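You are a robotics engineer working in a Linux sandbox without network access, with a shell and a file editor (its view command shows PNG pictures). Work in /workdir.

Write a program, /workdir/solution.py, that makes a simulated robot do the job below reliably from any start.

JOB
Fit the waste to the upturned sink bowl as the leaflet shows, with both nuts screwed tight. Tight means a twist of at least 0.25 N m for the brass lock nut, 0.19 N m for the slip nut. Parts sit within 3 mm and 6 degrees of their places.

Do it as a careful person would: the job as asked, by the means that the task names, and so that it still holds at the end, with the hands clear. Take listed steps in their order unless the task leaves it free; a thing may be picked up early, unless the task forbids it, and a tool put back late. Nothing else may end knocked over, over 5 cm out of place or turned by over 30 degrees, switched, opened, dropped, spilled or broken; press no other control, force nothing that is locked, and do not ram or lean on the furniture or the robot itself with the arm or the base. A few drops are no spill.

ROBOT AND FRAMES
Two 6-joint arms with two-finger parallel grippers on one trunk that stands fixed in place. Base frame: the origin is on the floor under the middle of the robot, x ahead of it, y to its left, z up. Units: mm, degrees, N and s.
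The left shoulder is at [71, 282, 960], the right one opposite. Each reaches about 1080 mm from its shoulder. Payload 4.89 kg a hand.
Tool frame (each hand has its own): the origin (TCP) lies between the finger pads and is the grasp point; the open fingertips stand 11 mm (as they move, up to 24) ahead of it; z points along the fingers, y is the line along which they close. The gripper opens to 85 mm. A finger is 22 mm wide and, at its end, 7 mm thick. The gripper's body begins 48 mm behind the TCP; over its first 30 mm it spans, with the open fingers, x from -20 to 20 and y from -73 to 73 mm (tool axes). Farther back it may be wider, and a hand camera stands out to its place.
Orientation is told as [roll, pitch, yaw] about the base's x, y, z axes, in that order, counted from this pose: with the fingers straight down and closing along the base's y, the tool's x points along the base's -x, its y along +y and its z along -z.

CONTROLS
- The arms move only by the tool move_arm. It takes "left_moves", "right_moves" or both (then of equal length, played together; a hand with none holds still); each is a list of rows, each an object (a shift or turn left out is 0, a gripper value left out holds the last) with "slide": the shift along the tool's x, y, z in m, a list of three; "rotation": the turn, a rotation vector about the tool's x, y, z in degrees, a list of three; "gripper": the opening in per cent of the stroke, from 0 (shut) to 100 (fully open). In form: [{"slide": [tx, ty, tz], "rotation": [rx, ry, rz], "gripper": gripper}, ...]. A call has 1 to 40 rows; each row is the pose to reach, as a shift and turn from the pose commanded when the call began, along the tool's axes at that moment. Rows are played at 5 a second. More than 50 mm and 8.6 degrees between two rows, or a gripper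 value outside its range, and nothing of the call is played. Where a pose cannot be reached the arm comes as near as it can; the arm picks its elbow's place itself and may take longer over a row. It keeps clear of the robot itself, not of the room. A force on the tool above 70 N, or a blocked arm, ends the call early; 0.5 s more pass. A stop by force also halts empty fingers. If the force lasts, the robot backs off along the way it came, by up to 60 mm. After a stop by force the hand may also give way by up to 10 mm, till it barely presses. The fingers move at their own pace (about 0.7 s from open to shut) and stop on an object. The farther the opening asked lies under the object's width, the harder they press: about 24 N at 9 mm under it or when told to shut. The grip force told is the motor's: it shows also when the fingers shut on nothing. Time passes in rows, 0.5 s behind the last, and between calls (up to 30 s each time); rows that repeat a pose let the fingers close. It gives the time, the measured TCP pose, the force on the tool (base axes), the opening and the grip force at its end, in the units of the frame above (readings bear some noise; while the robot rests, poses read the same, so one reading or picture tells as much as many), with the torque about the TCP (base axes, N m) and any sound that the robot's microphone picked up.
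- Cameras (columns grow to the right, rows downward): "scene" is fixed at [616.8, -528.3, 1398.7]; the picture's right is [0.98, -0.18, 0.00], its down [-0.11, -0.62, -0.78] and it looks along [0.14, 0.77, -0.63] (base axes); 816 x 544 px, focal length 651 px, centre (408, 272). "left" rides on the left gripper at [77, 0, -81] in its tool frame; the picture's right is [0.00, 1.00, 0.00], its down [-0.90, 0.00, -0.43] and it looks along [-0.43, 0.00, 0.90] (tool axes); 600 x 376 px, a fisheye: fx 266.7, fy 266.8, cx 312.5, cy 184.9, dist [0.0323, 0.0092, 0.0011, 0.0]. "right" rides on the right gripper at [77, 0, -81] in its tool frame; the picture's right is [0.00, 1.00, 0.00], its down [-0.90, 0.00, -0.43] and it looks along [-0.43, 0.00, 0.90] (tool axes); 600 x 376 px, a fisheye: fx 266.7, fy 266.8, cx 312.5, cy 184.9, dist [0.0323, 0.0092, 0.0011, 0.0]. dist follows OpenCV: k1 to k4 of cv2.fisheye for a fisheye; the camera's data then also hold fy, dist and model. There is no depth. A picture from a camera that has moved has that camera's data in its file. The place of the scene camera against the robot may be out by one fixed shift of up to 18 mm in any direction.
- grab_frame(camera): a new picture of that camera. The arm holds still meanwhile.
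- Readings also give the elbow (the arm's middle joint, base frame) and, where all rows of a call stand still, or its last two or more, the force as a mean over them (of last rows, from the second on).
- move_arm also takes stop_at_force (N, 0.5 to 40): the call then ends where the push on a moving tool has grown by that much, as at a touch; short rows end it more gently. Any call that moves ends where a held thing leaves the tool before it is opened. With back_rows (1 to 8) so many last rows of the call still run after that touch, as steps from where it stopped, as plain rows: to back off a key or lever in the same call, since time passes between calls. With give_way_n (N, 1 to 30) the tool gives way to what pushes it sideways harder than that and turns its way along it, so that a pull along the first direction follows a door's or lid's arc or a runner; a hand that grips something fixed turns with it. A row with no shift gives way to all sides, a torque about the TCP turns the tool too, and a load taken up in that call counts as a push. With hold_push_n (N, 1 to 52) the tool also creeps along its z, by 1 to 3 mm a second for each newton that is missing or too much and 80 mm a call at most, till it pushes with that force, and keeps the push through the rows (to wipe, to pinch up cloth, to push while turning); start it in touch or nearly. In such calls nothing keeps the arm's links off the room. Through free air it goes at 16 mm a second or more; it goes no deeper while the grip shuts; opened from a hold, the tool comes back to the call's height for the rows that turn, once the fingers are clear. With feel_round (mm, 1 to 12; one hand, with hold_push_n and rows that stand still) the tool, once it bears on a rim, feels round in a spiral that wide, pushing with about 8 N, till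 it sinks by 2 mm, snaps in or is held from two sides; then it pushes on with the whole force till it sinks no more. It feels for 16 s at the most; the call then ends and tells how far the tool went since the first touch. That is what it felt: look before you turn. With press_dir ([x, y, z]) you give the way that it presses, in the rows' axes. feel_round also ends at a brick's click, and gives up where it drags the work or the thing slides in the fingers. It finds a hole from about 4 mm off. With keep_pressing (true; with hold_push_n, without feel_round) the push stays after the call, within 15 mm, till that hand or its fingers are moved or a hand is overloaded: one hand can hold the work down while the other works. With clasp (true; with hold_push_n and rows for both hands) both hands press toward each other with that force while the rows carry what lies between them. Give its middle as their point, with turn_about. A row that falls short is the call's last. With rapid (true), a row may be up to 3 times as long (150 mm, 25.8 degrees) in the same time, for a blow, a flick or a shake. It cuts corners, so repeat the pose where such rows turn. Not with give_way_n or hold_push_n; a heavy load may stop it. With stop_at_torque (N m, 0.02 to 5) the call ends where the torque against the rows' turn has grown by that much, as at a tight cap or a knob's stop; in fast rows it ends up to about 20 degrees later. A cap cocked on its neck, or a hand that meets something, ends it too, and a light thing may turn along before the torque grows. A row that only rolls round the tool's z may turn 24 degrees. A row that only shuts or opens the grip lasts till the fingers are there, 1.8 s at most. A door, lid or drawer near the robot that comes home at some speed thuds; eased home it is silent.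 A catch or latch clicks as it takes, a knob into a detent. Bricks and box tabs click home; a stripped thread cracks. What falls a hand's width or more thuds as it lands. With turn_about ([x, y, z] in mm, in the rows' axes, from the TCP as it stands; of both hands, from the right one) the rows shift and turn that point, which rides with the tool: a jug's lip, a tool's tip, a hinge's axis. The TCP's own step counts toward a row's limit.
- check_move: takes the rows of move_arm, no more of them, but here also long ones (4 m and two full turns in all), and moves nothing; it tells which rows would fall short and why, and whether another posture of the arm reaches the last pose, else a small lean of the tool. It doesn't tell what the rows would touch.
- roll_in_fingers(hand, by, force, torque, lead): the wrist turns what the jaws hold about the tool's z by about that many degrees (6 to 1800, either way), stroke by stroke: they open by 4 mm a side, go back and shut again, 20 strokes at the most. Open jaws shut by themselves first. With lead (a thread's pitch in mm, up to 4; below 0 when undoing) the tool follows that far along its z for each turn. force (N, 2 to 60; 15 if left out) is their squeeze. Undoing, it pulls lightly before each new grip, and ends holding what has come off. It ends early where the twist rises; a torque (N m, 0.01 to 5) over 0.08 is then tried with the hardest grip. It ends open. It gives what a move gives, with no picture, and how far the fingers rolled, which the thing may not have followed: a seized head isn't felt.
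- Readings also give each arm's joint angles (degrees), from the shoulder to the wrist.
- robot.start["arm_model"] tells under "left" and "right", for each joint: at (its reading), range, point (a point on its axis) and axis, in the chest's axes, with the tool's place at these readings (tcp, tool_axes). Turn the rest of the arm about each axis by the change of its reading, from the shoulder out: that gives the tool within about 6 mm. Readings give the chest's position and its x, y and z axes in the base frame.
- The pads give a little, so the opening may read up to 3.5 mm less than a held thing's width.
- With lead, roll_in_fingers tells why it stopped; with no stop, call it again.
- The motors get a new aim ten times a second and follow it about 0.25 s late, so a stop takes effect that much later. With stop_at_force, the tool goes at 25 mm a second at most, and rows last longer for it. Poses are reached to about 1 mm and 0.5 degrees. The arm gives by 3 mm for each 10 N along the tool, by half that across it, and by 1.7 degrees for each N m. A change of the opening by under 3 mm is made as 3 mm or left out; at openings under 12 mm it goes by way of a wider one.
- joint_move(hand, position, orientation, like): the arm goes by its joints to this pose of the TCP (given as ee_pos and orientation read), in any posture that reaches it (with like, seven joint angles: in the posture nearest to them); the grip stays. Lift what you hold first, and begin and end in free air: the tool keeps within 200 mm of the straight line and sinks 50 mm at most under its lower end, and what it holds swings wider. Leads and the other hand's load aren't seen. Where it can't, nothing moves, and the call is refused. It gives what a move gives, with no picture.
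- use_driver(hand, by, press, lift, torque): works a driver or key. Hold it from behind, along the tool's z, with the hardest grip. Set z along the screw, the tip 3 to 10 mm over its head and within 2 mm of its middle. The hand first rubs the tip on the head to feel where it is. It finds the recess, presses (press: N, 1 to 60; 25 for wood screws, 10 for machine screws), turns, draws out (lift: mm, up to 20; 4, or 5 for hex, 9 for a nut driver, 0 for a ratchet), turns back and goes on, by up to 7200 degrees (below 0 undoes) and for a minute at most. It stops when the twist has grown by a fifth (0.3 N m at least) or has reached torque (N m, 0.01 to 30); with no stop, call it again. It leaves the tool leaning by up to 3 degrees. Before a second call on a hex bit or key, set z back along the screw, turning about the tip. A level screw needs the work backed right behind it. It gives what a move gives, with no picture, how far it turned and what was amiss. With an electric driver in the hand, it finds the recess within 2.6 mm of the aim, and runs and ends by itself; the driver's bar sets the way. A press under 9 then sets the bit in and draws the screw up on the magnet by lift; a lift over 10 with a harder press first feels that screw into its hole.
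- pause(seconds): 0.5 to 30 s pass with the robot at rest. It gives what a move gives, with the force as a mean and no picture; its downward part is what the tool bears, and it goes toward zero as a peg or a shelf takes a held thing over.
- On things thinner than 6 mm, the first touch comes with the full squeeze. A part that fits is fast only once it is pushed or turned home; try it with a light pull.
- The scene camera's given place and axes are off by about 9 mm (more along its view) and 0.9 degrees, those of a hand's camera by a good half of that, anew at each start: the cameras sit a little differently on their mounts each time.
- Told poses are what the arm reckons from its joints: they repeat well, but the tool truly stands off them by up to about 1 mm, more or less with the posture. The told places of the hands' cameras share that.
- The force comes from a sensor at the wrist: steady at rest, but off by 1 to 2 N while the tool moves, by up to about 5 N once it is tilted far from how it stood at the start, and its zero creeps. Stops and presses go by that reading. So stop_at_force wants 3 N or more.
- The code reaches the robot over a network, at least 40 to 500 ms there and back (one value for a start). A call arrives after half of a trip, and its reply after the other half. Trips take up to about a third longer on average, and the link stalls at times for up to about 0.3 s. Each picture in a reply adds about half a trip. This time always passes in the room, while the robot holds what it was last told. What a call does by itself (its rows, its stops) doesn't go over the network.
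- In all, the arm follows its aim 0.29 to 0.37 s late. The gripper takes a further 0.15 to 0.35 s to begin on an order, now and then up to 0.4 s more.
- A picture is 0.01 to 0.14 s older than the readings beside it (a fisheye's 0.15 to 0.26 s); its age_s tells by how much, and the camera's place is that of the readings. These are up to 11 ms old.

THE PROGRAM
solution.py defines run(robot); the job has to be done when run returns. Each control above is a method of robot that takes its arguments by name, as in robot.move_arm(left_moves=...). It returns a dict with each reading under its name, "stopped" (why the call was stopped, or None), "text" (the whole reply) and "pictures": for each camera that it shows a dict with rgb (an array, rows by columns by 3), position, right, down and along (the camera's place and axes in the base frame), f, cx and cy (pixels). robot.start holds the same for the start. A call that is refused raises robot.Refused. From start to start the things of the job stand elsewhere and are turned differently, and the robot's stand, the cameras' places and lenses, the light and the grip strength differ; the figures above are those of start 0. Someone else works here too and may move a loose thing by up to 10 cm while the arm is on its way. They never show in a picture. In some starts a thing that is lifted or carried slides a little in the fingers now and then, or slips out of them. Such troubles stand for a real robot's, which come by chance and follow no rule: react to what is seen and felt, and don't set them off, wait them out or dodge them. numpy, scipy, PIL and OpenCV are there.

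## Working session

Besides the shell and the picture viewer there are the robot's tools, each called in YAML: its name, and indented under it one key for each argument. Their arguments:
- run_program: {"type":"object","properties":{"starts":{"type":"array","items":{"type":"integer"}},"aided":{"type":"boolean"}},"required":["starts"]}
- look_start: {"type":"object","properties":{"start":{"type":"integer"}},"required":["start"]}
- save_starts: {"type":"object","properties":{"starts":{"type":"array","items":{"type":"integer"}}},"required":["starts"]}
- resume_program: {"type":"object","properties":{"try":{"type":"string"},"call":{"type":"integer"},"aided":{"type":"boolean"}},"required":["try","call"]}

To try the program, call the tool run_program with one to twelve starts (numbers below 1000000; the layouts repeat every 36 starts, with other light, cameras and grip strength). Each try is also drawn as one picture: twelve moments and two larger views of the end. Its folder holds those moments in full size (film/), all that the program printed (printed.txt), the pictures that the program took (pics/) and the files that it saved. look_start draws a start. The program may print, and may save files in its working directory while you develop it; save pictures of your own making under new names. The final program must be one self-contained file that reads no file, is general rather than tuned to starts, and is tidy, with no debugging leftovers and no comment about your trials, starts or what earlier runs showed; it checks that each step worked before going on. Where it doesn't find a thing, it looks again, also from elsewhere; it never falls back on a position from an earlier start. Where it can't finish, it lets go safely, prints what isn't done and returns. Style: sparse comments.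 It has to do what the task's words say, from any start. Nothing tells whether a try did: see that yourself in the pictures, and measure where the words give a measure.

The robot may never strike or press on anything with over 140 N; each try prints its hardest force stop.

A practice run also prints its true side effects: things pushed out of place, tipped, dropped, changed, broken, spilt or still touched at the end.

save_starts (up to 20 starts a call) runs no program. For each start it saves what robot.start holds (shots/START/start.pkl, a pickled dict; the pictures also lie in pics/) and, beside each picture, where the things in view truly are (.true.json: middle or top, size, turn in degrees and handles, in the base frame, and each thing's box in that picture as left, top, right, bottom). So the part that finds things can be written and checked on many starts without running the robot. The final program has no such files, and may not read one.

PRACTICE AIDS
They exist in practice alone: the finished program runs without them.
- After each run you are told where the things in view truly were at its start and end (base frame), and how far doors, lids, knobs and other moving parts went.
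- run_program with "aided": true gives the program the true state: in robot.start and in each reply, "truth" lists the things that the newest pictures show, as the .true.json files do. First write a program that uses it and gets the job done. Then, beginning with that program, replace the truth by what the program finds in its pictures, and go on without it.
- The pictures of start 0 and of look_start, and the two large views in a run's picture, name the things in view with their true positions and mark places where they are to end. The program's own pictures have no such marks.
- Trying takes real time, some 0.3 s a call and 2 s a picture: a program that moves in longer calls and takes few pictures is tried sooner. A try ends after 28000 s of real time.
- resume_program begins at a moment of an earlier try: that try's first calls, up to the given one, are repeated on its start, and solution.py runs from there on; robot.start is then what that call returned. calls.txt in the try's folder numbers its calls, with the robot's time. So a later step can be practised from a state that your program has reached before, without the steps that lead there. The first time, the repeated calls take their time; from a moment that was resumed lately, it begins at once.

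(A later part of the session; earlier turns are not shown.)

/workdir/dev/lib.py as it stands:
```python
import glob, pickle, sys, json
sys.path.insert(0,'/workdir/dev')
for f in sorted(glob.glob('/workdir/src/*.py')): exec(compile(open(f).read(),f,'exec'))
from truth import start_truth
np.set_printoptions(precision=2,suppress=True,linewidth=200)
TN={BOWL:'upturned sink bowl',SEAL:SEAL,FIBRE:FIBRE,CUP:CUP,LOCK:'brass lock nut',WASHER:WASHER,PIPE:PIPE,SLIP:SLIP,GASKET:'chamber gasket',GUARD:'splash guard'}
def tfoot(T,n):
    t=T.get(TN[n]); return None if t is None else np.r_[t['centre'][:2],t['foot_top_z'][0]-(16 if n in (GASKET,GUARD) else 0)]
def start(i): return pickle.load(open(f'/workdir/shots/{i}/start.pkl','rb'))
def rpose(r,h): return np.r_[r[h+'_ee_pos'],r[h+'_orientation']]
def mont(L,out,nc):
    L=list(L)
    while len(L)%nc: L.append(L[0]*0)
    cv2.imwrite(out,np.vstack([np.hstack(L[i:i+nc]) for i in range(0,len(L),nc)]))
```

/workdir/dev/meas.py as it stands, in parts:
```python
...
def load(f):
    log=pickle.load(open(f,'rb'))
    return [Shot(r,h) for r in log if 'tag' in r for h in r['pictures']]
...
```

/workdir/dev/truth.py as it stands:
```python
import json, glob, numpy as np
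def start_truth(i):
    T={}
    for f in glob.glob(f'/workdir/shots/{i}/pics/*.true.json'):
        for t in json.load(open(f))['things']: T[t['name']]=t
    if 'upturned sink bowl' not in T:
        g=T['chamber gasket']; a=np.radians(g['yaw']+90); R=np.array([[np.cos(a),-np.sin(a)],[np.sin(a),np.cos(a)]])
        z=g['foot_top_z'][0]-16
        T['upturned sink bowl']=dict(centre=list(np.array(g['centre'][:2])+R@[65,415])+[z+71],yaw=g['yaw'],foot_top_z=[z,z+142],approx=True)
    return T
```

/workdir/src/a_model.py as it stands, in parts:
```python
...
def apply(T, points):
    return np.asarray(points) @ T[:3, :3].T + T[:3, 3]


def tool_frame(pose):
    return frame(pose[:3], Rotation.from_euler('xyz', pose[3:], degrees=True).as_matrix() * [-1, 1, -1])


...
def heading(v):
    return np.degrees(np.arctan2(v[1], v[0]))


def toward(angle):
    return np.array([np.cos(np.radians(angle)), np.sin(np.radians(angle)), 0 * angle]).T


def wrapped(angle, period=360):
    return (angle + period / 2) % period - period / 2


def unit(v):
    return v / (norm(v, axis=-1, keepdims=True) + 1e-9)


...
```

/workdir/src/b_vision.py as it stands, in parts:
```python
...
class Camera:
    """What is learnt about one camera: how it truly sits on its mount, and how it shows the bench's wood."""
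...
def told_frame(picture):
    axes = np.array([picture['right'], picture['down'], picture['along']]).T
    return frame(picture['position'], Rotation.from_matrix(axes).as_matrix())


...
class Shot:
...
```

```bash
cd /workdir && cut -c1-260 runs/012_start24/printed.txt | head -70; python - <<'E'
import pickle
log=pickle.load(open('/workdir/runs/012_start24/log.pkl','rb'))
seen=set()
for r in log:
    t=r['read']['text']
    if r['read']['stopped'] and r['read']['stopped'] not in seen: seen.add(r['read']['stopped']); print(t); print({k:v for k,v in r['read'].items() if k!='text'})
E
```

```text
   TRUE brass lock nut [786.0, -26.0, 848.0] -140.0 0 [843.0, 853.0] [56.0, 65.0, 10.0] {}
   TRUE upturned sink bowl [786.0, -26.0, 801.0] -106.0 0 [730.0, 872.0] [220.0, 220.0, 142.0] {}
go [786.  -26.  864.5] t 326.3 [786.0, -26.0, 864.9] [0.0, -0.2, 9.9] F [-0.8, -0.3, 0.4] T [0.11, -0.3, -0.01] w 56.1 26.8 
go [786.  -26.  864.5] t 329.9 [785.7, -26.1, 864.7] [0.2, 0.1, 49.2] F [-0.1, 0.4, -0.4] T [-0.01, -0.09, -0.33] w 56.3 27.2 
   TRUE brass lock nut [785.0, -27.0, 848.0] -102.0 0 [843.0, 853.0] [56.0, 65.0, 10.0] {}
   TRUE upturned sink bowl [785.0, -27.0, 801.0] -89.0 0 [730.0, 872.0] [220.0, 220.0, 142.0] {}
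go [786.  -26.  864.5] t 334.2 [785.5, -26.2, 864.6] [0.0, 0.2, 30.6] F [-0.2, 0.2, 0.1] T [0.06, -0.14, 0.36] w 56.1 26.2 
-119.0 -97.0
go [786.  -26.  864.5] t 337.2 [785.6, -25.9, 864.6] [0.0, 0.1, 20.4] F [-0.1, -0.1, 0.7] T [-0.01, 0.14, 0.34] w 56.3 26.7 
-129.0 -102.0
go [786.  -26.  864.5] t 339.9 [785.5, -26.0, 864.6] [0.0, 0.2, 15.7] F [-0.3, 0.4, 0.4] T [0.02, -0.14, 0.38] w 56.3 26.7 
-134.0 -106.0
go [786.  -26.  864.5] t 342.6 [785.5, -26.1, 864.6] [0.0, 0.1, 10.6] F [-0.2, -0.1, 0.1] T [-0.01, -0.15, 0.39] w 56.3 27.2 
-139.0 -110.0
go [786.  -26.  864.5] t 345.0 [785.5, -26.1, 864.6] [0.0, 0.2, 7.5] F [0.0, -0.3, -0.1] T [0.01, -0.11, 0.36] w 56.3 26.5 
-142.0 -113.0
go [786.  -26.  864.5] t 347.4 [785.4, -26.1, 864.6] [-0.1, 0.2, 4.6] F [0.1, 0.1, 0.0] T [0.03, -0.04, 0.36] w 56.3 26.8 
-145.0 -115.0
go [786.  -26.  864.5] t 349.9 [785.9, -26.4, 864.6] [-0.1, 0.2, 1.7] F [0.6, -1.1, 0.8] T [-0.04, 0.05, 0.33] w 56.3 27.0 
-148.0 -118.0
go [786.  -26.  864.5] t 352.2 [785.6, -26.1, 864.6] [-0.1, 0.2, -1.5] F [0.1, 0.0, -0.4] T [-0.04, 0.06, 0.39] w 56.3 26.9 
-151.0 -121.0
go [786.  -26.  864.5] t 354.8 [785.6, -26.1, 864.6] [-0.1, 0.2, -4.3] F [-0.1, 0.0, 0.6] T [0.0, -0.07, 0.36] w 56.3 27.6 
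-153.0 -123.0
go [786.  -26.  864.5] t 357.8 [785.5, -26.2, 864.6] [-0.1, 0.2, -4.9] F [-0.3, -0.2, 0.3] T [0.03, -0.04, 0.0] w 85.1 0.1 
go [634. -20. 766.] t 367.4 [633.5, -19.5, 766.1] [0.0, 0.1, -0.1] F [-0.3, 0.0, 0.4] T [0.01, -0.03, 0.01] w 51.3 0.1 
go [634. -20. 766.] t 369.8 [633.5, -19.5, 766.1] [0.0, 0.1, -0.1] F [-0.5, 0.0, 0.7] T [0.0, -0.05, 0.0] w 27.5 27.0 
   TRUE flanged washer [786.0, -26.0, 892.0] 69.0 0 [883.0, 901.0] [39.0, 39.0, 18.0] {}
go [785. -26. 896.] t 378.4 [784.8, -26.1, 905.7] [0.0, 0.1, -0.1] F [-1.3, -0.2, 0.7] T [0.0, -0.04, 0.0] w 27.5 26.8 ['stopped in row 9 (right hand): the force on the tool changed by as much as was asked']
   TRUE flanged washer [786.0, -26.0, 880.0] 69.0 1 [870.0, 889.0] [39.0, 39.0, 18.0] {}
go [784.8 -26.1 905.7] t 381.8 [785.0, -25.8, 899.7] [0.0, 0.1, 0.0] F [-0.7, 0.1, 6.3] T [-0.1, -0.01, 0.01] w 27.5 26.6 
   TRUE flanged washer [785.0, -26.0, 874.0] 68.0 0 [864.0, 883.0] [39.0, 39.0, 18.0] {}
   TRUE upturned sink bowl [785.0, -26.0, 801.0] -123.0 0 [730.0, 872.0] [220.0, 220.0, 142.0] {}
go [785.  -25.8 899.7] t 385.3 [785.1, -25.8, 899.7] [0.0, 0.1, 0.0] F [-0.2, -0.1, 0.4] T [0.0, -0.02, 0.0] w 51.7 0.0 
   resync [-0.2  0.1 -3.2]
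   TRUE flanged washer [785.0, -26.0, 874.0] 68.0 0 [864.0, 883.0] [39.0, 39.0, 18.0] {}
go [ 716. -289.  799.] t 397.0 [715.9, -289.2, 798.2] [0.0, 0.1, 0.0] F [-0.6, -0.1, 0.5] T [0.02, -0.05, -0.01] w 51.7 0.1 
go [ 716. -289.  799.] t 399.4 [715.9, -289.2, 798.3] [0.0, 0.1, 0.0] F [-0.6, -0.3, 0.8] T [0.01, -0.07, 0.0] w 32.3 26.7 
   TRUE tail pipe [785.0, -27.0, 925.0] -143.0 0 [893.0, 958.0] [39.0, 39.0, 65.0] {}
go [785. -26. 939.] t 410.2 [785.0, -26.5, 942.6] [0.3, -0.1, 0.0] F [-0.2, 0.1, 0.5] T [-0.03, -0.03, 0.0] w 31.9 27.3 ['stopped in row 12 (right hand): the force on the tool changed by as much as was asked']
   TRUE tail pipe [785.0, -27.0, 907.0] -143.0 0 [875.0, 940.0] [39.0, 39.0, 65.0] {}
go [785.  -26.5 942.6] t 413.6 [785.0, -26.2, 942.3] [0.3, -0.3, 0.0] F [-2.5, -1.0, 10.8] T [-0.04, 0.0, 0.06] w 31.9 26.3 
   TRUE tail pipe [785.0, -27.0, 907.0] -144.0 0 [875.0, 940.0] [39.0, 39.0, 65.0] {}
   TRUE upturned sink bowl [785.0, -26.0, 801.0] -123.0 0 [730.0, 872.0] [220.0, 220.0, 142.0] {}
go [785.  -26.2 942.3] t 416.9 [785.0, -26.1, 942.3] [0.3, -0.3, 0.0] F [-0.4, -0.1, 0.5] T [0.02, -0.05, 0.0] w 51.3 0.1 
   resync [ 0.  -0.3 -5.6]
   TRUE tail pipe [785.0, -27.0, 907.0] -144.0 0 [875.0, 940.0] [39.0, 39.0, 65.0] {}
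go [ 636. -268.  761.] t 429.4 [635.3, -267.0, 760.7] [0.1, 0.4, 0.0] F [-0.3, 0.0, 1.0] T [0.0, -0.03, 0.01] w 68.4 0.0 
go [ 636. -268.  761.] t 432.2 [635.3, -267.0, 760.7] [0.1, 0.4, 0.0] F [-0.5, -0.3, 0.9] T [0.04, -0.06, 0.01] w 0.0 20.6 
   resync [ 0.2 -0.2 -1.2]
go [ 728. -291.  761.] t 444.2 [729.3, -290.7, 761.7] [-0.1, -0.4, 0.0] F [-0.2, 0.2, 0.9] T [-0.03, -0.02, 0.0] w 68.4 0.0 
go [ 728. -291.  761.] t 446.6 [729.3, -290.7, 761.8] [-0.1, -0.4, 0.0] F [-0.6, 0.1, 0.8] T [-0.02, -0.08, 0.01] w 53.7 27.3 
   resync [-0.2 -0.1  1.5]
   TRUE slip nut [783.0, -26.0, 958.0] -129.0 1 [949.0, 966.0] [52.0, 52.0, 17.0] {}
go [785. -26. 951.] t 459.4 [785.4, -25.9, 956.2] [0.2, 0.0, 0.0] F [-0.5, -0.2, 0.2] T [0.03, -0.05, 0.01] w 53.7 27.0 ['stopped in row 15 (right hand): the force on the tool changed by as much as was asked']
   TRUE slip nut [784.0, -26.0, 934.0] -128.0 8 [920.0, 947.0] [52.0, 52.0, 17.0] {}
   TRUE tail pipe [785.0, -26.0, 907.0] -144.0 0 [875.0, 940.0] [39.0, 39.0, 65.0] {}
go [785. -26. 891.] t 461.5 [785.7, -25.9, 954.0] [0.2, 0.0, 0.0] F [-0.3, 0.1, 0.3] T [-0.02, -0.04, 0.0] w 53.7 27.2 ['stopped in row 4 (right hand): the force on the tool changed by as much as was asked']
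   TRUE slip nut [786.0, -26.0, 931.0] -127.0 17 [912.0, 950.0] [52.0, 52.0, 17.0] {}
   TRUE tail pipe [785.0, -26.0, 907.0] -144.0 0 [875.0, 940.0] [39.0, 39.0, 65.0] {}
go [785.7 -25.9 954. ] t 464.8 [785.7, -25.9, 953.0] [0.2, -0.2, 0.0] F [-0.2, 0.1, 5.4] T [-0.08, -0.04, -0.02] w 53.7 27.0 
   TRUE slip nut [786.0, -26.0, 930.0] -126.0 20 [910.0, 951.0] [52.0, 52.0, 17.0] {}
roll t 495.8 [784.8, -24.3, 952.4] [0.0, -0.1, 0.1] F [-0.5, 0.0, 0.4] T [0.01, -0.06, 0.0] w 67.1 0.0 ['heard: thud, thud, thud', 'fingers rolled: 360.0', 'strokes: 4']
   TRUE slip nut [524.0, -49.0, 534.0] 141.0 57 [506.0, 562.0] [52.0, 52.0, 17.0] {}
   TRUE upturned sink bowl [785.0, -26.0, 801.0] -123.0 0 [730.0, 872.0] [220.0, 220.0, 142.0] {}
roll t 499.8 [784.8, -24.3, 952.4] [0.0, -0.1, 0.1] F [-0.3, 0.0, 0.1] T [-0.01, -0.04, 0.0] w 0.0 22.0 ['heard: thud, thud', 'fingers rolled: 0.0', 'strokes: 0', 'stopped: the jaws are shut, and hold nothing']
   TRUE slip nut [45.0, -262.0, -1.0] -153.0 180 [-10.0, 7.0] [52.0, 52.0, 17.0] {}
   TRUE upturned sink bowl [785.0, -26.0, 801.0] -123.0 0 [730.0, 872.0] [220.0, 220.0, 142.0] {}
   TRUE tail pipe [223.0, 20.0, 63.0] -55.0 94 [35.0, 92.0] [39.0, 39.0, 65.0] {}
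   TRUE flanged washer [785.0, -27.0, 874.0] 46.0 0 [864.0, 883.0] [39.0, 39.0, 18.0] {}
clock: 318.9
left_ee_pos: [500.0, 399.7, 1049.7]
left_orientation: [-0.2, 0.1, -7.0]
left_wrist_force: [-0.1, 0.0, -0.3]
left_mean force: [-0.03, 0.27, -0.31]
left_ft_torque: [-0.03, -0.01, -0.02]
left_width: 19.1
left_gripper_force: 0.0
left_joint angles: [-15.1, -8.3, 0.0, 111.4, 102.8, 89.9, -22.1]
left_elbow: [2.1, 397.0, 1381.0]
right_ee_pos: [785.9, -26.2, 863.3]
right_orientation: [0.7, 0.6, 10.5]
right_wrist_force: [-0.1, -0.3, -0.3]
right_mean force: [-0.09, -0.06, -0.12]
right_ft_torque: [0.04, -0.01, -0.01]
right_width: 70.4
right_gripper_force: 0.1
right_joint angles: [18.9, 53.1, 0.0, 53.0, 105.6, 89.2, 8.4]
right_elbow: [378.9, -302.8, 1215.0]
chest position: [-0.0, -0.2, 959.9]
chest axes: [[1.0, 0.0, 0.0], [0.0, 1.0, 0.0], [0.0, 0.0, 1.0]]
fingers rolled: 652.0
strokes: 6
stopped: the twist at the wrist rose to the torque asked for
{'stopped': 'the twist at the wrist rose to the torque asked for', 'clock': 318.9, 'left_ee_pos': [500.0, 399.7, 1049.7], 'left_orientation': [-0.2, 0.1, -7.0], 'left_wrist_force': [-0.1, 0.0, -0.3], 'left_mean force': [-0.03, 0.27, -0.31], 'left_ft_torque': [-0.03, -0.01, -0.02], 'left_width': 19.1, 'left_gripper_force': 0.0, 'left_joint angles': [-15.1, -8.3, 0.0, 111.4, 102.8, 89.9, -22.1], 'left_elbow': [2.1, 397.0, 1381.0], 'right_ee_pos': [785.9, -26.2, 863.3], 'right_orientation': [0.7, 0.6, 10.5], 'right_wrist_force': [-0.1, -0.3, -0.3], 'right_mean force': [-0.09, -0.06, -0.12], 'right_ft_torque': [0.04, -0.01, -0.01], 'right_width': 70.4, 'right_gripper_force': 0.1, 'right_joint angles': [18.9, 53.1, 0.0, 53.0, 105.6, 89.2, 8.4], 'right_elbow': [378.9, -302.8, 1215.0], 'chest position': [-0.0, -0.2, 959.9], 'chest axes': [[1.0, 0.0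, 0.0], [0.0, 1.0, 0.0], [0.0, 0.0, 1.0]], 'fingers rolled': 652.0, 'strokes': 6, 'truth': [{'name': 'rubber seal', 'centre': [785.0, -27.0, 796.0], 'size': [110.0, 110.0, 4.0], 'yaw': -107.0, 'tilt': 0, 'foot_top_z': [794.0, 798.0]}, {'name': 'fibre ring', 'centre': [785.0, -27.0, 799.0], 'size': [110.0, 110.0, 2.0], 'yaw': -107.0, 'tilt': 0, 'foot_top_z': [798.0, 800.0]}, {'name': 'pressure cup', 'centre': [785.0, -27.0, 822.0], 'size': [106.0, 106.0, 43.0], 'yaw': -107.0, 'tilt': 0, 'foot_top_z': [800.0, 843.0]}, {'name': 'flanged washer', 'centre': [634.0, -20.0, 740.0], 'size': [39.0, 39.0, 18.0], 'yaw': 70.0, 'tilt': 0, 'foot_top_z': [730.0, 749.0]}, {'name': 'tail pipe', 'centre': [716.0, -289.0, 763.0], 'size': [39.0, 39.0, 65.0], 'yaw': -143.0, 'tilt': 0, 'foot_top_z': [730.0, 795.0]}, {'name': 'brass lock nut', 'centre': [786.0, -26.0, 848.0], 'size': [56.0, 65.0, 10.0], 'yaw': -140.0, 'tilt': 0, 'foot_top_z': [843.0, 853.0]}, {'name': 'slip nut', 'centre': [636.0, -268.0, 739.0], 'size': [52.0, 52.0, 17.0], 'yaw': -129.0, 'tilt': 0, 'foot_top_z': [730.0, 747.0]}, {'name': 'upturned sink bowl', 'centre': [786.0, -26.0, 801.0], 'size': [220.0, 220.0, 142.0], 'yaw': -106.0, 'tilt': 0, 'foot_top_z': [730.0, 872.0]}, {'name': 'sink waste leaflet', 'centre': [1035.0, -51.0, 863.0], 'size': [420.0, 193.0, 265.0], 'yaw': -96.0, 'tilt': 0, 'foot_top_z': [730.0, 996.0]}, {'name': 'ring board', 'centre': [791.0, 188.0, 738.0], 'size': [100.0, 270.0, 16.0], 'yaw': -97.0, 'tilt': 0, 'foot_top_z': [730.0, 746.0]}, {'name': 'gasket board', 'centre': [755.0, -439.0, 738.0], 'size': [110.0, 290.0, 16.0], 'yaw': -96.0, 'tilt': 0, 'foot_top_z': [730.0, 746.0]}, {'name': 'chamber gasket', 'centre': [680.0, -431.0, 748.0], 'size': [132.0, 132.0, 4.0], 'yaw': -96.0, 'tilt': 0, 'foot_top_z':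 [746.0, 750.0]}, {'name': 'splash guard', 'centre': [834.0, -447.0, 757.0], 'size': [92.0, 92.0, 22.0], 'yaw': -96.0, 'tilt': 0, 'foot_top_z': [746.0, 768.0]}], 'pictures': {}, 'arm_model': {'left': {'at': [10.03, 12.04, 0.0, 89.77, 101.89, 90.09, 10.06], 'range': [[-170.0, 170.0], [-95.0, 112.0], [0.0, 0.0], [2.0, 164.0], [-66.0, 273.0], [-170.0, 170.0], [-175.0, 175.0]], 'point': [[60.0, 420.0, 0.0], [36.0, 284.1, 0.0], [36.0, 284.1, 0.0], [146.0, 397.7, 415.7], [523.9, 330.8, 335.5], [501.8, 205.7, 335.5], [600.4, 188.4, 235.6]], 'axis': [[0.0, 0.0, -1.0], [0.1742, 0.9847, 0.0], [0.0, 0.0, 0.0], [0.1742, 0.9847, 0.0], [-0.1742, -0.9847, 0.0], [0.9847, -0.1742, 0.0015], [-0.0018, -0.0013, 1.0]], 'slides': [False, False, False, False, False, False, False], 'tcp': [600.7, 188.6, 93.6], 'tool_axes': [[-1.0, -0.0005, -0.0018], [-0.0005, 1.0, 0.0013], [0.0018, 0.0013, -1.0]]}, 'right': {'at': [-15.77, -4.92, 0.0, 107.75, 102.81, 89.99, -15.81], 'range': [[-170.0, 170.0], [-95.0, 112.0], [0.0, 0.0], [2.0, 164.0], [-66.0, 273.0], [-170.0, 170.0], [-175.0, 175.0]], 'point': [[60.0, -420.0, 0.0], [97.5, -287.2, 0.0], [97.5, -287.2, 0.0], [26.9, -403.4, 423.4], [394.7, -507.2, 336.4], [429.2, -385.0, 336.4], [525.4, -412.2, 236.3]], 'axis': [[0.0, 0.0, 1.0], [0.2718, 0.9624, 0.0], [0.0, 0.0, 0.0], [0.2718, 0.9624, 0.0], [-0.2718, -0.9624, 0.0], [-0.9624, 0.2718, 0.0005], [-0.0004, 0.0003, -1.0]], 'slides': [False, False, False, False, False, False, False], 'tcp': [525.3, -412.1, 94.3], 'tool_axes': [[-1.0, -0.0007, 0.0004], [-0.0007, 1.0, 0.0003], [-0.0004, 0.0003, -1.0]]}}}
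clock: 378.4
left_ee_pos: [500.0, 399.7, 1049.7]
left_orientation: [-0.2, 0.1, -7.0]
left_wrist_force: [0.3, 0.4, -0.4]
left_ft_torque: [-0.08, 0.04, -0.03]
left_width: 19.1
left_gripper_force: 0.0
left_joint angles: [-15.1, -8.3, 0.0, 111.4, 102.8, 89.9, -22.1]
left_elbow: [2.0, 397.0, 1381.1]
right_ee_pos: [784.8, -26.1, 905.7]
right_orientation: [0.0, 0.1, -0.1]
right_wrist_force: [-1.3, -0.2, 0.7]
right_ft_torque: [0.0, -0.04, 0.0]
right_width: 27.5
right_gripper_force: 26.8
right_joint angles: [19.2, 51.1, 0.0, 50.5, 101.5, 89.9, 19.2]
right_elbow: [369.9, -304.9, 1227.3]
right joints allow a turn about the tool's z of: [150.0, -190.0]
chest position: [-0.0, -0.2, 959.9]
chest axes: [[1.0, 0.0, 0.0], [0.0, 1.0, 0.0], [0.0, 0.0, 1.0]]
stopped in row 9 (right hand): the force on the tool changed by as much as was asked; the commanded pose now lies on the row's line, as far along as the tool got
{'stopped': "stopped in row 9 (right hand): the force on the tool changed by as much as was asked; the commanded pose now lies on the row's line, as far along as the tool got", 'clock': 378.4, 'left_ee_pos': [500.0, 399.7, 1049.7], 'left_orientation': [-0.2, 0.1, -7.0], 'left_wrist_force': [0.3, 0.4, -0.4], 'left_ft_torque': [-0.08, 0.04, -0.03], 'left_width': 19.1, 'left_gripper_force': 0.0, 'left_joint angles': [-15.1, -8.3, 0.0, 111.4, 102.8, 89.9, -22.1], 'left_elbow': [2.0, 397.0, 1381.1], 'right_ee_pos': [784.8, -26.1, 905.7], 'right_orientation': [0.0, 0.1, -0.1], 'right_wrist_force': [-1.3, -0.2, 0.7], 'right_ft_torque': [0.0, -0.04, 0.0], 'right_width': 27.5, 'right_gripper_force': 26.8, 'right_joint angles': [19.2, 51.1, 0.0, 50.5, 101.5, 89.9, 19.2], 'right_elbow': [369.9, -304.9, 1227.3], "right joints allow a turn about the tool's z of": [150.0, -190.0], 'chest position':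 [-0.0, -0.2, 959.9], 'chest axes': [[1.0, 0.0, 0.0], [0.0, 1.0, 0.0], [0.0, 0.0, 1.0]], 'stopped in row 9 (right hand)': "the force on the tool changed by as much as was asked; the commanded pose now lies on the row's line, as far along as the tool got", 'truth': [{'name': 'rubber seal', 'centre': [784.0, -27.0, 796.0], 'size': [110.0, 110.0, 4.0], 'yaw': -124.0, 'tilt': 0, 'foot_top_z': [794.0, 798.0]}, {'name': 'fibre ring', 'centre': [784.0, -27.0, 799.0], 'size': [110.0, 110.0, 2.0], 'yaw': -125.0, 'tilt': 0, 'foot_top_z': [798.0, 800.0]}, {'name': 'pressure cup', 'centre': [784.0, -26.0, 822.0], 'size': [106.0, 106.0, 43.0], 'yaw': -126.0, 'tilt': 0, 'foot_top_z': [800.0, 843.0]}, {'name': 'flanged washer', 'centre': [785.0, -26.0, 880.0], 'size': [39.0, 39.0, 18.0], 'yaw': 69.0, 'tilt': 1, 'foot_top_z': [870.0, 889.0]}, {'name': 'tail pipe', 'centre': [716.0, -289.0, 763.0], 'size': [39.0, 39.0, 65.0], 'yaw': -143.0, 'tilt': 0, 'foot_top_z': [730.0, 795.0]}, {'name': 'brass lock nut', 'centre': [785.0, -26.0, 848.0], 'size': [56.0, 65.0, 10.0], 'yaw': -154.0, 'tilt': 0, 'foot_top_z': [843.0, 853.0]}, {'name': 'slip nut', 'centre': [636.0, -268.0, 739.0], 'size': [52.0, 52.0, 17.0], 'yaw': -129.0, 'tilt': 0, 'foot_top_z': [730.0, 747.0]}, {'name': 'upturned sink bowl', 'centre': [785.0, -26.0, 801.0], 'size': [220.0, 220.0, 142.0], 'yaw': -123.0, 'tilt': 0, 'foot_top_z': [730.0, 872.0]}, {'name': 'sink waste leaflet', 'centre': [1035.0, -51.0, 863.0], 'size': [420.0, 193.0, 265.0], 'yaw': -96.0, 'tilt': 0, 'foot_top_z': [730.0, 996.0]}, {'name': 'ring board', 'centre': [791.0, 188.0, 738.0], 'size': [100.0, 270.0, 16.0], 'yaw': -97.0, 'tilt': 0, 'foot_top_z': [730.0, 746.0]}, {'name': 'chamber gasket', 'centre': [680.0, -431.0, 748.0], 'size': [132.0, 132.0, 4.0],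 'yaw': -96.0, 'tilt': 0, 'foot_top_z': [746.0, 750.0]}, {'name': 'gasket board', 'centre': [755.0, -439.0, 738.0], 'size': [110.0, 290.0, 16.0], 'yaw': -96.0, 'tilt': 0, 'foot_top_z': [730.0, 746.0]}, {'name': 'splash guard', 'centre': [834.0, -447.0, 757.0], 'size': [92.0, 92.0, 22.0], 'yaw': -96.0, 'tilt': 0, 'foot_top_z': [746.0, 768.0]}], 'pictures': {}}
clock: 410.2
left_ee_pos: [500.0, 399.7, 1049.7]
left_orientation: [-0.2, 0.1, -7.0]
left_wrist_force: [0.1, 0.0, -0.4]
left_ft_torque: [-0.03, 0.01, -0.03]
left_width: 19.1
left_gripper_force: 0.1
left_joint angles: [-15.1, -8.3, 0.0, 111.4, 102.8, 89.9, -22.1]
left_elbow: [2.0, 397.0, 1381.1]
right_ee_pos: [785.0, -26.5, 942.6]
right_orientation: [0.3, -0.1, 0.0]
right_wrist_force: [-0.2, 0.1, 0.5]
right_ft_torque: [-0.03, -0.03, 0.0]
right_width: 31.9
right_gripper_force: 27.3
right_joint angles: [19.1, 49.7, 0.0, 47.7, 97.6, 89.8, 19.1]
right_elbow: [364.1, -307.0, 1235.0]
right joints allow a turn about the tool's z of: [150.0, -190.0]
chest position: [-0.0, -0.2, 959.9]
chest axes: [[1.0, 0.0, 0.0], [0.0, 1.0, 0.0], [0.0, 0.0, 1.0]]
stopped in row 12 (right hand): the force on the tool changed by as much as was asked; the commanded pose now lies on the row's line, as far along as the tool got
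{'stopped': "stopped in row 12 (right hand): the force on the tool changed by as much as was asked; the commanded pose now lies on the row's line, as far along as the tool got", 'clock': 410.2, 'left_ee_pos': [500.0, 399.7, 1049.7], 'left_orientation': [-0.2, 0.1, -7.0], 'left_wrist_force': [0.1, 0.0, -0.4], 'left_ft_torque': [-0.03, 0.01, -0.03], 'left_width': 19.1, 'left_gripper_force': 0.1, 'left_joint angles': [-15.1, -8.3, 0.0, 111.4, 102.8, 89.9, -22.1], 'left_elbow': [2.0, 397.0, 1381.1], 'right_ee_pos': [785.0, -26.5, 942.6], 'right_orientation': [0.3, -0.1, 0.0], 'right_wrist_force': [-0.2, 0.1, 0.5], 'right_ft_torque': [-0.03, -0.03, 0.0], 'right_width': 31.9, 'right_gripper_force': 27.3, 'right_joint angles': [19.1, 49.7, 0.0, 47.7, 97.6, 89.8, 19.1], 'right_elbow': [364.1, -307.0, 1235.0], "right joints allow a turn about the tool's z of": [150.0, -190.0], 'chest position': [-0.0, -0.2, 959.9], 'chest axes': [[1.0, 0.0, 0.0], [0.0, 1.0, 0.0], [0.0, 0.0, 1.0]], 'stopped in row 12 (right hand)': "the force on the tool changed by as much as was asked; the commanded pose now lies on the row's line, as far along as the tool got", 'truth': [{'name': 'rubber seal', 'centre': [784.0, -26.0, 796.0], 'size': [110.0, 110.0, 4.0], 'yaw': -124.0, 'tilt': 0, 'foot_top_z': [794.0, 798.0]}, {'name': 'fibre ring', 'centre': [784.0, -26.0, 799.0], 'size': [110.0, 110.0, 2.0], 'yaw': -125.0, 'tilt': 0, 'foot_top_z': [798.0, 800.0]}, {'name': 'pressure cup', 'centre': [784.0, -26.0, 822.0], 'size': [106.0, 106.0, 43.0], 'yaw': -126.0, 'tilt': 0, 'foot_top_z': [800.0, 843.0]}, {'name': 'flanged washer', 'centre': [785.0, -26.0, 874.0], 'size': [39.0, 39.0, 18.0], 'yaw': 67.0, 'tilt': 0, 'foot_top_z': [864.0, 883.0]}, {'name': 'tail pipe', 'centre': [785.0, -27.0, 907.0], 'size':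 [39.0, 39.0, 65.0], 'yaw': -143.0, 'tilt': 0, 'foot_top_z': [875.0, 940.0]}, {'name': 'brass lock nut', 'centre': [785.0, -26.0, 848.0], 'size': [56.0, 65.0, 10.0], 'yaw': -154.0, 'tilt': 0, 'foot_top_z': [843.0, 853.0]}, {'name': 'slip nut', 'centre': [636.0, -268.0, 739.0], 'size': [52.0, 52.0, 17.0], 'yaw': -129.0, 'tilt': 0, 'foot_top_z': [730.0, 747.0]}, {'name': 'upturned sink bowl', 'centre': [785.0, -26.0, 801.0], 'size': [220.0, 220.0, 142.0], 'yaw': -123.0, 'tilt': 0, 'foot_top_z': [730.0, 872.0]}, {'name': 'sink waste leaflet', 'centre': [1035.0, -51.0, 863.0], 'size': [420.0, 193.0, 265.0], 'yaw': -96.0, 'tilt': 0, 'foot_top_z': [730.0, 996.0]}, {'name': 'ring board', 'centre': [791.0, 188.0, 738.0], 'size': [100.0, 270.0, 16.0], 'yaw': -97.0, 'tilt': 0, 'foot_top_z': [730.0, 746.0]}], 'pictures': {}}
clock: 459.4
left_ee_pos: [500.0, 399.7, 1049.7]
left_orientation: [-0.2, 0.1, -7.0]
left_wrist_force: [-0.3, -0.4, -0.2]
left_ft_torque: [0.05, -0.05, -0.02]
left_width: 19.1
left_gripper_force: 0.1
left_joint angles: [-15.1, -8.3, 0.0, 111.4, 102.8, 89.9, -22.1]
left_elbow: [2.0, 397.0, 1381.1]
right_ee_pos: [785.4, -25.9, 956.2]
right_orientation: [0.2, 0.0, 0.0]
right_wrist_force: [-0.5, -0.2, 0.2]
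right_ft_torque: [0.03, -0.05, 0.01]
right_width: 53.7
right_gripper_force: 27.0
right_joint angles: [19.1, 49.7, 0.0, 45.6, 95.4, 89.8, 19.1]
right_elbow: [363.9, -306.9, 1235.0]
right joints allow a turn about the tool's z of: [150.0, -190.0]
chest position: [-0.0, -0.2, 959.9]
chest axes: [[1.0, 0.0, 0.0], [0.0, 1.0, 0.0], [0.0, 0.0, 1.0]]
stopped in row 15 (right hand): the force on the tool changed by as much as was asked; the commanded pose now lies on the row's line, as far along as the tool got
{'stopped': "stopped in row 15 (right hand): the force on the tool changed by as much as was asked; the commanded pose now lies on the row's line, as far along as the tool got", 'clock': 459.4, 'left_ee_pos': [500.0, 399.7, 1049.7], 'left_orientation': [-0.2, 0.1, -7.0], 'left_wrist_force': [-0.3, -0.4, -0.2], 'left_ft_torque': [0.05, -0.05, -0.02], 'left_width': 19.1, 'left_gripper_force': 0.1, 'left_joint angles': [-15.1, -8.3, 0.0, 111.4, 102.8, 89.9, -22.1], 'left_elbow': [2.0, 397.0, 1381.1], 'right_ee_pos': [785.4, -25.9, 956.2], 'right_orientation': [0.2, 0.0, 0.0], 'right_wrist_force': [-0.5, -0.2, 0.2], 'right_ft_torque': [0.03, -0.05, 0.01], 'right_width': 53.7, 'right_gripper_force': 27.0, 'right_joint angles': [19.1, 49.7, 0.0, 45.6, 95.4, 89.8, 19.1], 'right_elbow': [363.9, -306.9, 1235.0], "right joints allow a turn about the tool's z of": [150.0, -190.0], 'chest position': [-0.0, -0.2, 959.9], 'chest axes': [[1.0, 0.0, 0.0], [0.0, 1.0, 0.0], [0.0, 0.0, 1.0]], 'stopped in row 15 (right hand)': "the force on the tool changed by as much as was asked; the commanded pose now lies on the row's line, as far along as the tool got", 'truth': [{'name': 'rubber seal', 'centre': [784.0, -26.0, 796.0], 'size': [110.0, 110.0, 4.0], 'yaw': -124.0, 'tilt': 0, 'foot_top_z':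 [794.0, 798.0]}, {'name': 'fibre ring', 'centre': [784.0, -26.0, 799.0], 'size': [110.0, 110.0, 2.0], 'yaw': -125.0, 'tilt': 0, 'foot_top_z': [798.0, 800.0]}, {'name': 'pressure cup', 'centre': [784.0, -26.0, 822.0], 'size': [106.0, 106.0, 43.0], 'yaw': -126.0, 'tilt': 0, 'foot_top_z': [800.0, 843.0]}, {'name': 'flanged washer', 'centre': [785.0, -26.0, 874.0], 'size': [39.0, 39.0, 18.0], 'yaw': 66.0, 'tilt': 0, 'foot_top_z': [864.0, 883.0]}, {'name': 'tail pipe', 'centre': [785.0, -26.0, 907.0], 'size': [39.0, 39.0, 65.0], 'yaw': -144.0, 'tilt': 0, 'foot_top_z': [875.0, 940.0]}, {'name': 'brass lock nut', 'centre': [785.0, -26.0, 848.0], 'size': [56.0, 65.0, 10.0], 'yaw': -154.0, 'tilt': 0, 'foot_top_z': [843.0, 853.0]}, {'name': 'slip nut', 'centre': [784.0, -26.0, 934.0], 'size': [52.0, 52.0, 17.0], 'yaw': -128.0, 'tilt': 8, 'foot_top_z': [920.0, 947.0]}, {'name': 'upturned sink bowl', 'centre': [785.0, -26.0, 801.0], 'size': [220.0, 220.0, 142.0], 'yaw': -123.0, 'tilt': 0, 'foot_top_z': [730.0, 872.0]}, {'name': 'sink waste leaflet', 'centre': [1035.0, -51.0, 863.0], 'size': [420.0, 193.0, 265.0], 'yaw': -96.0, 'tilt': 0, 'foot_top_z': [730.0, 996.0]}, {'name': 'ring board', 'centre': [791.0, 188.0, 738.0], 'size': [100.0, 270.0, 16.0], 'yaw': -97.0, 'tilt': 0, 'foot_top_z': [730.0, 746.0]}], 'pictures': {}}
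clock: 461.5
left_ee_pos: [500.0, 399.7, 1049.7]
left_orientation: [-0.2, 0.1, -7.0]
left_wrist_force: [-0.1, -0.3, -0.1]
left_ft_torque: [0.04, -0.03, -0.02]
left_width: 19.1
left_gripper_force: 0.0
left_joint angles: [-15.1, -8.3, 0.0, 111.4, 102.8, 89.9, -22.1]
left_elbow: [2.0, 397.0, 1381.1]
right_ee_pos: [785.7, -25.9, 954.0]
right_orientation: [0.2, 0.0, 0.0]
right_wrist_force: [-0.3, 0.1, 0.3]
right_ft_torque: [-0.02, -0.04, 0.0]
right_width: 53.7
right_gripper_force: 27.2
right_joint angles: [19.1, 49.8, 0.0, 45.9, 95.7, 89.8, 19.1]
right_elbow: [363.9, -306.9, 1234.0]
right joints allow a turn about the tool's z of: [150.0, -190.0]
chest position: [-0.0, -0.2, 959.9]
chest axes: [[1.0, 0.0, 0.0], [0.0, 1.0, 0.0], [0.0, 0.0, 1.0]]
stopped in row 4 (right hand): the force on the tool changed by as much as was asked; the commanded pose now lies on the row's line, as far along as the tool got
{'stopped': "stopped in row 4 (right hand): the force on the tool changed by as much as was asked; the commanded pose now lies on the row's line, as far along as the tool got", 'clock': 461.5, 'left_ee_pos': [500.0, 399.7, 1049.7], 'left_orientation': [-0.2, 0.1, -7.0], 'left_wrist_force': [-0.1, -0.3, -0.1], 'left_ft_torque': [0.04, -0.03, -0.02], 'left_width': 19.1, 'left_gripper_force': 0.0, 'left_joint angles': [-15.1, -8.3, 0.0, 111.4, 102.8, 89.9, -22.1], 'left_elbow': [2.0, 397.0, 1381.1], 'right_ee_pos': [785.7, -25.9, 954.0], 'right_orientation': [0.2, 0.0, 0.0], 'right_wrist_force': [-0.3, 0.1, 0.3], 'right_ft_torque': [-0.02, -0.04, 0.0], 'right_width': 53.7, 'right_gripper_force': 27.2, 'right_joint angles': [19.1, 49.8, 0.0, 45.9, 95.7, 89.8, 19.1], 'right_elbow': [363.9, -306.9, 1234.0], "right joints allow a turn about the tool's z of": [150.0, -190.0], 'chest position':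 [-0.0, -0.2, 959.9], 'chest axes': [[1.0, 0.0, 0.0], [0.0, 1.0, 0.0], [0.0, 0.0, 1.0]], 'stopped in row 4 (right hand)': "the force on the tool changed by as much as was asked; the commanded pose now lies on the row's line, as far along as the tool got", 'truth': [{'name': 'rubber seal', 'centre': [784.0, -26.0, 796.0], 'size': [110.0, 110.0, 4.0], 'yaw': -124.0, 'tilt': 0, 'foot_top_z': [794.0, 798.0]}, {'name': 'fibre ring', 'centre': [784.0, -26.0, 799.0], 'size': [110.0, 110.0, 2.0], 'yaw': -125.0, 'tilt': 0, 'foot_top_z': [798.0, 800.0]}, {'name': 'pressure cup', 'centre': [784.0, -26.0, 822.0], 'size': [106.0, 106.0, 43.0], 'yaw': -126.0, 'tilt': 0, 'foot_top_z': [800.0, 843.0]}, {'name': 'flanged washer', 'centre': [785.0, -26.0, 874.0], 'size': [39.0, 39.0, 18.0], 'yaw': 66.0, 'tilt': 0, 'foot_top_z': [864.0, 883.0]}, {'name': 'tail pipe', 'centre': [785.0, -26.0, 907.0], 'size': [39.0, 39.0, 65.0], 'yaw': -144.0, 'tilt': 0, 'foot_top_z': [875.0, 940.0]}, {'name': 'brass lock nut', 'centre': [785.0, -26.0, 848.0], 'size': [56.0, 65.0, 10.0], 'yaw': -154.0, 'tilt': 0, 'foot_top_z': [843.0, 853.0]}, {'name': 'slip nut', 'centre': [785.0, -26.0, 931.0], 'size': [52.0, 52.0, 17.0], 'yaw': -127.0, 'tilt': 17, 'foot_top_z': [912.0, 950.0]}, {'name': 'upturned sink bowl', 'centre': [785.0, -26.0, 801.0], 'size': [220.0, 220.0, 142.0], 'yaw': -123.0, 'tilt': 0, 'foot_top_z': [730.0, 872.0]}, {'name': 'sink waste leaflet', 'centre': [1035.0, -51.0, 863.0], 'size': [420.0, 193.0, 265.0], 'yaw': -96.0, 'tilt': 0, 'foot_top_z': [730.0, 996.0]}, {'name': 'ring board', 'centre': [791.0, 188.0, 738.0], 'size': [100.0, 270.0, 16.0], 'yaw': -97.0, 'tilt': 0, 'foot_top_z': [730.0, 746.0]}], 'pictures': {}}
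clock: 499.8
left_ee_pos: [500.0, 399.7, 1049.7]
left_orientation: [-0.2, 0.1, -7.0]
left_wrist_force: [-0.1, -0.4, 0.0]
left_mean force: [-0.07, -0.32, -0.12]
left_ft_torque: [0.05, -0.02, -0.03]
left_width: 19.1
left_gripper_force: 0.0
left_joint angles: [-15.1, -8.3, 0.0, 111.4, 102.8, 89.9, -22.1]
left_elbow: [2.0, 397.0, 1381.1]
right_ee_pos: [784.8, -24.3, 952.4]
right_orientation: [0.0, -0.1, 0.1]
right_wrist_force: [-0.3, 0.0, 0.1]
right_mean force: [-0.38, -0.2, 0.3]
right_ft_torque: [-0.01, -0.04, 0.0]
right_width: 0.0
right_gripper_force: 22.0
right_joint angles: [19.3, 49.8, 0.0, 46.1, 96.0, 90.1, 19.2]
right_elbow: [364.0, -305.9, 1234.0]
chest position: [-0.0, -0.2, 959.9]
chest axes: [[1.0, 0.0, 0.0], [0.0, 1.0, 0.0], [0.0, 0.0, 1.0]]
heard: thud, thud
fingers rolled: 0.0
strokes: 0
stopped: the jaws are shut, and hold nothing
{'stopped': 'the jaws are shut, and hold nothing', 'clock': 499.8, 'left_ee_pos': [500.0, 399.7, 1049.7], 'left_orientation': [-0.2, 0.1, -7.0], 'left_wrist_force': [-0.1, -0.4, 0.0], 'left_mean force': [-0.07, -0.32, -0.12], 'left_ft_torque': [0.05, -0.02, -0.03], 'left_width': 19.1, 'left_gripper_force': 0.0, 'left_joint angles': [-15.1, -8.3, 0.0, 111.4, 102.8, 89.9, -22.1], 'left_elbow': [2.0, 397.0, 1381.1], 'right_ee_pos': [784.8, -24.3, 952.4], 'right_orientation': [0.0, -0.1, 0.1], 'right_wrist_force': [-0.3, 0.0, 0.1], 'right_mean force': [-0.38, -0.2, 0.3], 'right_ft_torque': [-0.01, -0.04, 0.0], 'right_width': 0.0, 'right_gripper_force': 22.0, 'right_joint angles': [19.3, 49.8, 0.0, 46.1, 96.0, 90.1, 19.2], 'right_elbow': [364.0, -305.9, 1234.0], 'chest position': [-0.0, -0.2, 959.9], 'chest axes': [[1.0, 0.0, 0.0], [0.0, 1.0, 0.0], [0.0, 0.0, 1.0]], 'heard': 'thud, thud', 'fingers rolled': 0.0, 'strokes': 0, 'truth': [{'name':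 'rubber seal', 'centre': [784.0, -26.0, 796.0], 'size': [110.0, 110.0, 4.0], 'yaw': -124.0, 'tilt': 0, 'foot_top_z': [794.0, 798.0]}, {'name': 'fibre ring', 'centre': [784.0, -26.0, 799.0], 'size': [110.0, 110.0, 2.0], 'yaw': -125.0, 'tilt': 0, 'foot_top_z': [798.0, 800.0]}, {'name': 'pressure cup', 'centre': [784.0, -26.0, 822.0], 'size': [106.0, 106.0, 43.0], 'yaw': -126.0, 'tilt': 0, 'foot_top_z': [800.0, 843.0]}, {'name': 'flanged washer', 'centre': [785.0, -27.0, 874.0], 'size': [39.0, 39.0, 18.0], 'yaw': 46.0, 'tilt': 0, 'foot_top_z': [864.0, 883.0]}, {'name': 'tail pipe', 'centre': [223.0, 20.0, 63.0], 'size': [39.0, 39.0, 65.0], 'yaw': -55.0, 'tilt': 94, 'foot_top_z': [35.0, 92.0]}, {'name': 'brass lock nut', 'centre': [785.0, -26.0, 848.0], 'size': [56.0, 65.0, 10.0], 'yaw': -154.0, 'tilt': 0, 'foot_top_z': [843.0, 853.0]}, {'name': 'slip nut', 'centre': [45.0, -262.0, -1.0], 'size': [52.0, 52.0, 17.0], 'yaw': -153.0, 'tilt': 180, 'foot_top_z': [-10.0, 7.0]}, {'name': 'upturned sink bowl', 'centre': [785.0, -26.0, 801.0], 'size': [220.0, 220.0, 142.0], 'yaw': -123.0, 'tilt': 0, 'foot_top_z': [730.0, 872.0]}, {'name': 'sink waste leaflet', 'centre': [1035.0, -51.0, 863.0], 'size': [420.0, 193.0, 265.0], 'yaw': -96.0, 'tilt': 0, 'foot_top_z': [730.0, 996.0]}, {'name': 'ring board', 'centre': [791.0, 188.0, 738.0], 'size': [100.0, 270.0, 16.0], 'yaw': -97.0, 'tilt': 0, 'foot_top_z': [730.0, 746.0]}], 'pictures': {}}
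```

```bash
cd /workdir
cat > src/c_hand.py <<'E'


# The arms

class Setback(Exception):
    """A step went wrong and may be tried again."""


class Hand:
    SIDE_OFFSET, LINKS, WRIST, TOOL = 134, 817, 100, 242

    def __init__(self, robot, side):
        self.robot, self.side, self.sign = robot, side, 1 if side == 'left' else -1
        self.reading = robot.start
        self.base = np.add(robot.start['chest position'], robot.start['arm_model'][side]['point'][0])
        self.aim = np.zeros(6)
        self.aim = self.pose
        self.camera = Camera()
        self.mount = inv(tool_frame(self.aim)) @ told_frame(robot.start['pictures'][side])

    def read(self, name):
        return np.array(self.reading[f'{self.side}_{name}'], float)

    @property
    def pose(self):
        pose = np.r_[self.read('ee_pos'), self.read('orientation')]
        pose[5] = self.aim[5] + wrapped(pose[5] - self.aim[5])
        return pose

    @property
    def width(self):
        return float(self.read('width'))

    def outward(self, point):
        """The heading of the arm's plane when the hand is over point."""
        offset = (point - self.base)[:2]
        return heading(offset) + self.sign * np.degrees(np.arcsin(self.SIDE_OFFSET / max(norm(offset), 200)))

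    def wrist(self, T):
        """The middles of the wrist's joints and of the forearm's end, and the reach to spare."""
        last = T[:3, 3] - self.TOOL * T[:3, 2]
        across = toward(self.outward(last) + 90)
        middle = last - self.WRIST * unit(np.cross(T[:3, 2], across))
        first = middle + self.sign * self.SIDE_OFFSET * across
        joints = [last, middle, (middle + first) / 2, first, first + 90 * unit(self.base - first)]
        return np.array(joints), self.LINKS - norm(first - self.base)

    def reaches(self, pose, spare=10):
        return self.wrist(tool_frame(pose))[1] > spare and abs(pose[5] - self.outward(pose[:3])) < 160

    def stretched(self, pose):
        """The pose with the fingers leaning outward, or else drawn in, as far as it takes to reach it."""
        pose = np.array(pose, float)
        for _ in range(200):
            if self.wrist(tool_frame(pose))[1] > 8:
                break
            if pose[4] > -35 and abs(pose[5] - self.outward(pose[:3])) < 60:
                pose[4] -= 1
            else:
                pose[:2] += 5 * unit((self.base - pose[:3])[:2])
        return pose

    def path(self, goals, speed, turn=8, start=None):
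        poses, last = [], self.aim if start is None else start
        for goal in goals:
            rows = max(norm((goal - last)[:3]) * 5 / speed, norm((goal - last)[3:]) / turn, 1)
            poses += list(np.linspace(last, goal, int(np.ceil(rows)) + 1)[1:])
            last = goal
        return poses

    def play(self, poses, width=None, **options):
        """Plays the poses as rows. Returns whether the last was reached without a stop."""
        while poses:
            count = 40 if len(poses) > 42 else len(poses) if len(poses) <= 40 else 37
            now, poses = poses[:count], poses[count:]
            steps = [inv(tool_frame(self.aim)) @ tool_frame(pose) for pose in now]
            grip = {} if width is None else {'gripper': float(np.clip(width / .85, 0, 100))}
            rows = [{'slide': (T[:3, 3] / 1000).round(6).tolist(), **grip,
                     'rotation': Rotation.from_matrix(T[:3, :3]).as_rotvec(degrees=True).round(4).tolist()} for T in steps]
            self.reading = self.robot.move_arm(**{f'{self.side}_moves': rows}, **options)
            if self.reading['stopped']:
                line = np.vstack([np.linspace(a, b, 40) for a, b in zip([self.aim] + now, now)])
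                misses = line - self.pose
                misses[:, 5] = wrapped(misses[:, 5])
                self.aim = line[norm(misses, axis=1).argmin()]
                if 'left the tool' in self.reading['stopped']:
                    raise Setback('the part slipped out of the fingers')
                return False
            self.aim = now[-1]
        return True

    def go(self, *goals, speed=200, width=None):
        """Moves through free air, and makes up for any drift between the commanded and the tracked pose."""
        for _ in range(3):
            poses = self.path(goals, speed)
            if not self.play(poses + poses[-1:] * 2, width):
                raise Setback(f'the {self.side} arm was stopped on its way')
            if abs(self.pose - self.aim).max() < 1.3:
                return
            self.aim, goals = self.pose, goals[-1:]
        raise Setback(f'the {self.side} arm falls short')

    def feel(self, goal, force, speed=25):
        """Moves toward goal. Returns whether a push of that force ended the move."""
        poses = self.path([goal], speed)
        return not self.play(poses + poses[-1:] * 2, stop_at_force=force)

    def grip(self, width):
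        self.play([self.aim] * 3, width)
        return self.width

    def shot(self, picture=None):
        picture = picture or self.robot.grab_frame(camera=self.side)['pictures'][self.side]
        return Shot(picture, self.camera, told_frame(picture) @ inv(self.mount), self.width)

    def viewpoint(self, target, distance, lean=0, turn=0, ahead=12):
        """A pose that shows target at that distance from the camera, so many degrees ahead of the fingers' line."""
        ray = np.array([-np.sin(np.radians(ahead)), 0, np.cos(np.radians(ahead))])
        for pitch in range(-lean, -41, -2):
            pose = np.array([0, 0, 0, 0, pitch, heading(target - self.base) + turn])
            pose[:3] = target - apply(tool_frame(pose), self.mount[:3, 3] + distance * ray)
            if self.reaches(pose):
                break
        return self.stretched(pose)
E
cat > dev/hook_survey.py <<'E'

import pickle
def run(robot):
    hands=[Hand(robot,s) for s in ('left','right')]
    shots=[Shot(robot.start['pictures']['scene'],Camera())]+[h.shot(robot.start['pictures'][h.side]) for h in hands]
    T={t['name']:t for t in robot.start['truth']}
    log=[]
    og=robot.grab_frame
    def grab(camera):
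        r=og(camera=camera); T.update({t['name']:t for t in r['truth']}); return r
    robot.grab_frame=grab
    def park(h): h.go(np.array([470,h.sign*400,1080,0,0,0.]))
    b=np.r_[T['upturned sink bowl']['centre'][:2],740] if 'upturned sink bowl' in T else np.array([750,50,740.])
    b[:2]+=np.random.randn(2)*12
    try:
      for h,o in (hands,hands[::-1]):
        park(o)
        side=toward(heading(b-h.base)+90)
        for w,off,d,lean,turn in ((85,170*h.sign,400,10,0),(59,0,400,0,-35*h.sign),(34,0,330,6,35*h.sign),(85,-200,360,5,0)):
            p=h.viewpoint(b+off*side,d,lean,turn,6); p[2]=max(p[2],940)
            h.go(p,width=w); s=h.shot(); print(h.side,p.round(0),(h.pose-p).round(1),h.width,h.reading['clock'])
            log.append(dict(side=h.side,pic=s.lens,tool=s.tool,width=s.width))
    finally:
        pickle.dump(dict(log=log,truth=T,start=robot.start),open('log.pkl','wb'))
E
cat > dev/build.sh <<'E'
#!/bin/sh
cd /workdir && cat src/*.py "$@" > solution.py && python -m py_compile solution.py && wc -l solution.py
E
chmod +x dev/build.sh; dev/build.sh dev/hook_survey.py
```

```text
548 solution.py
```

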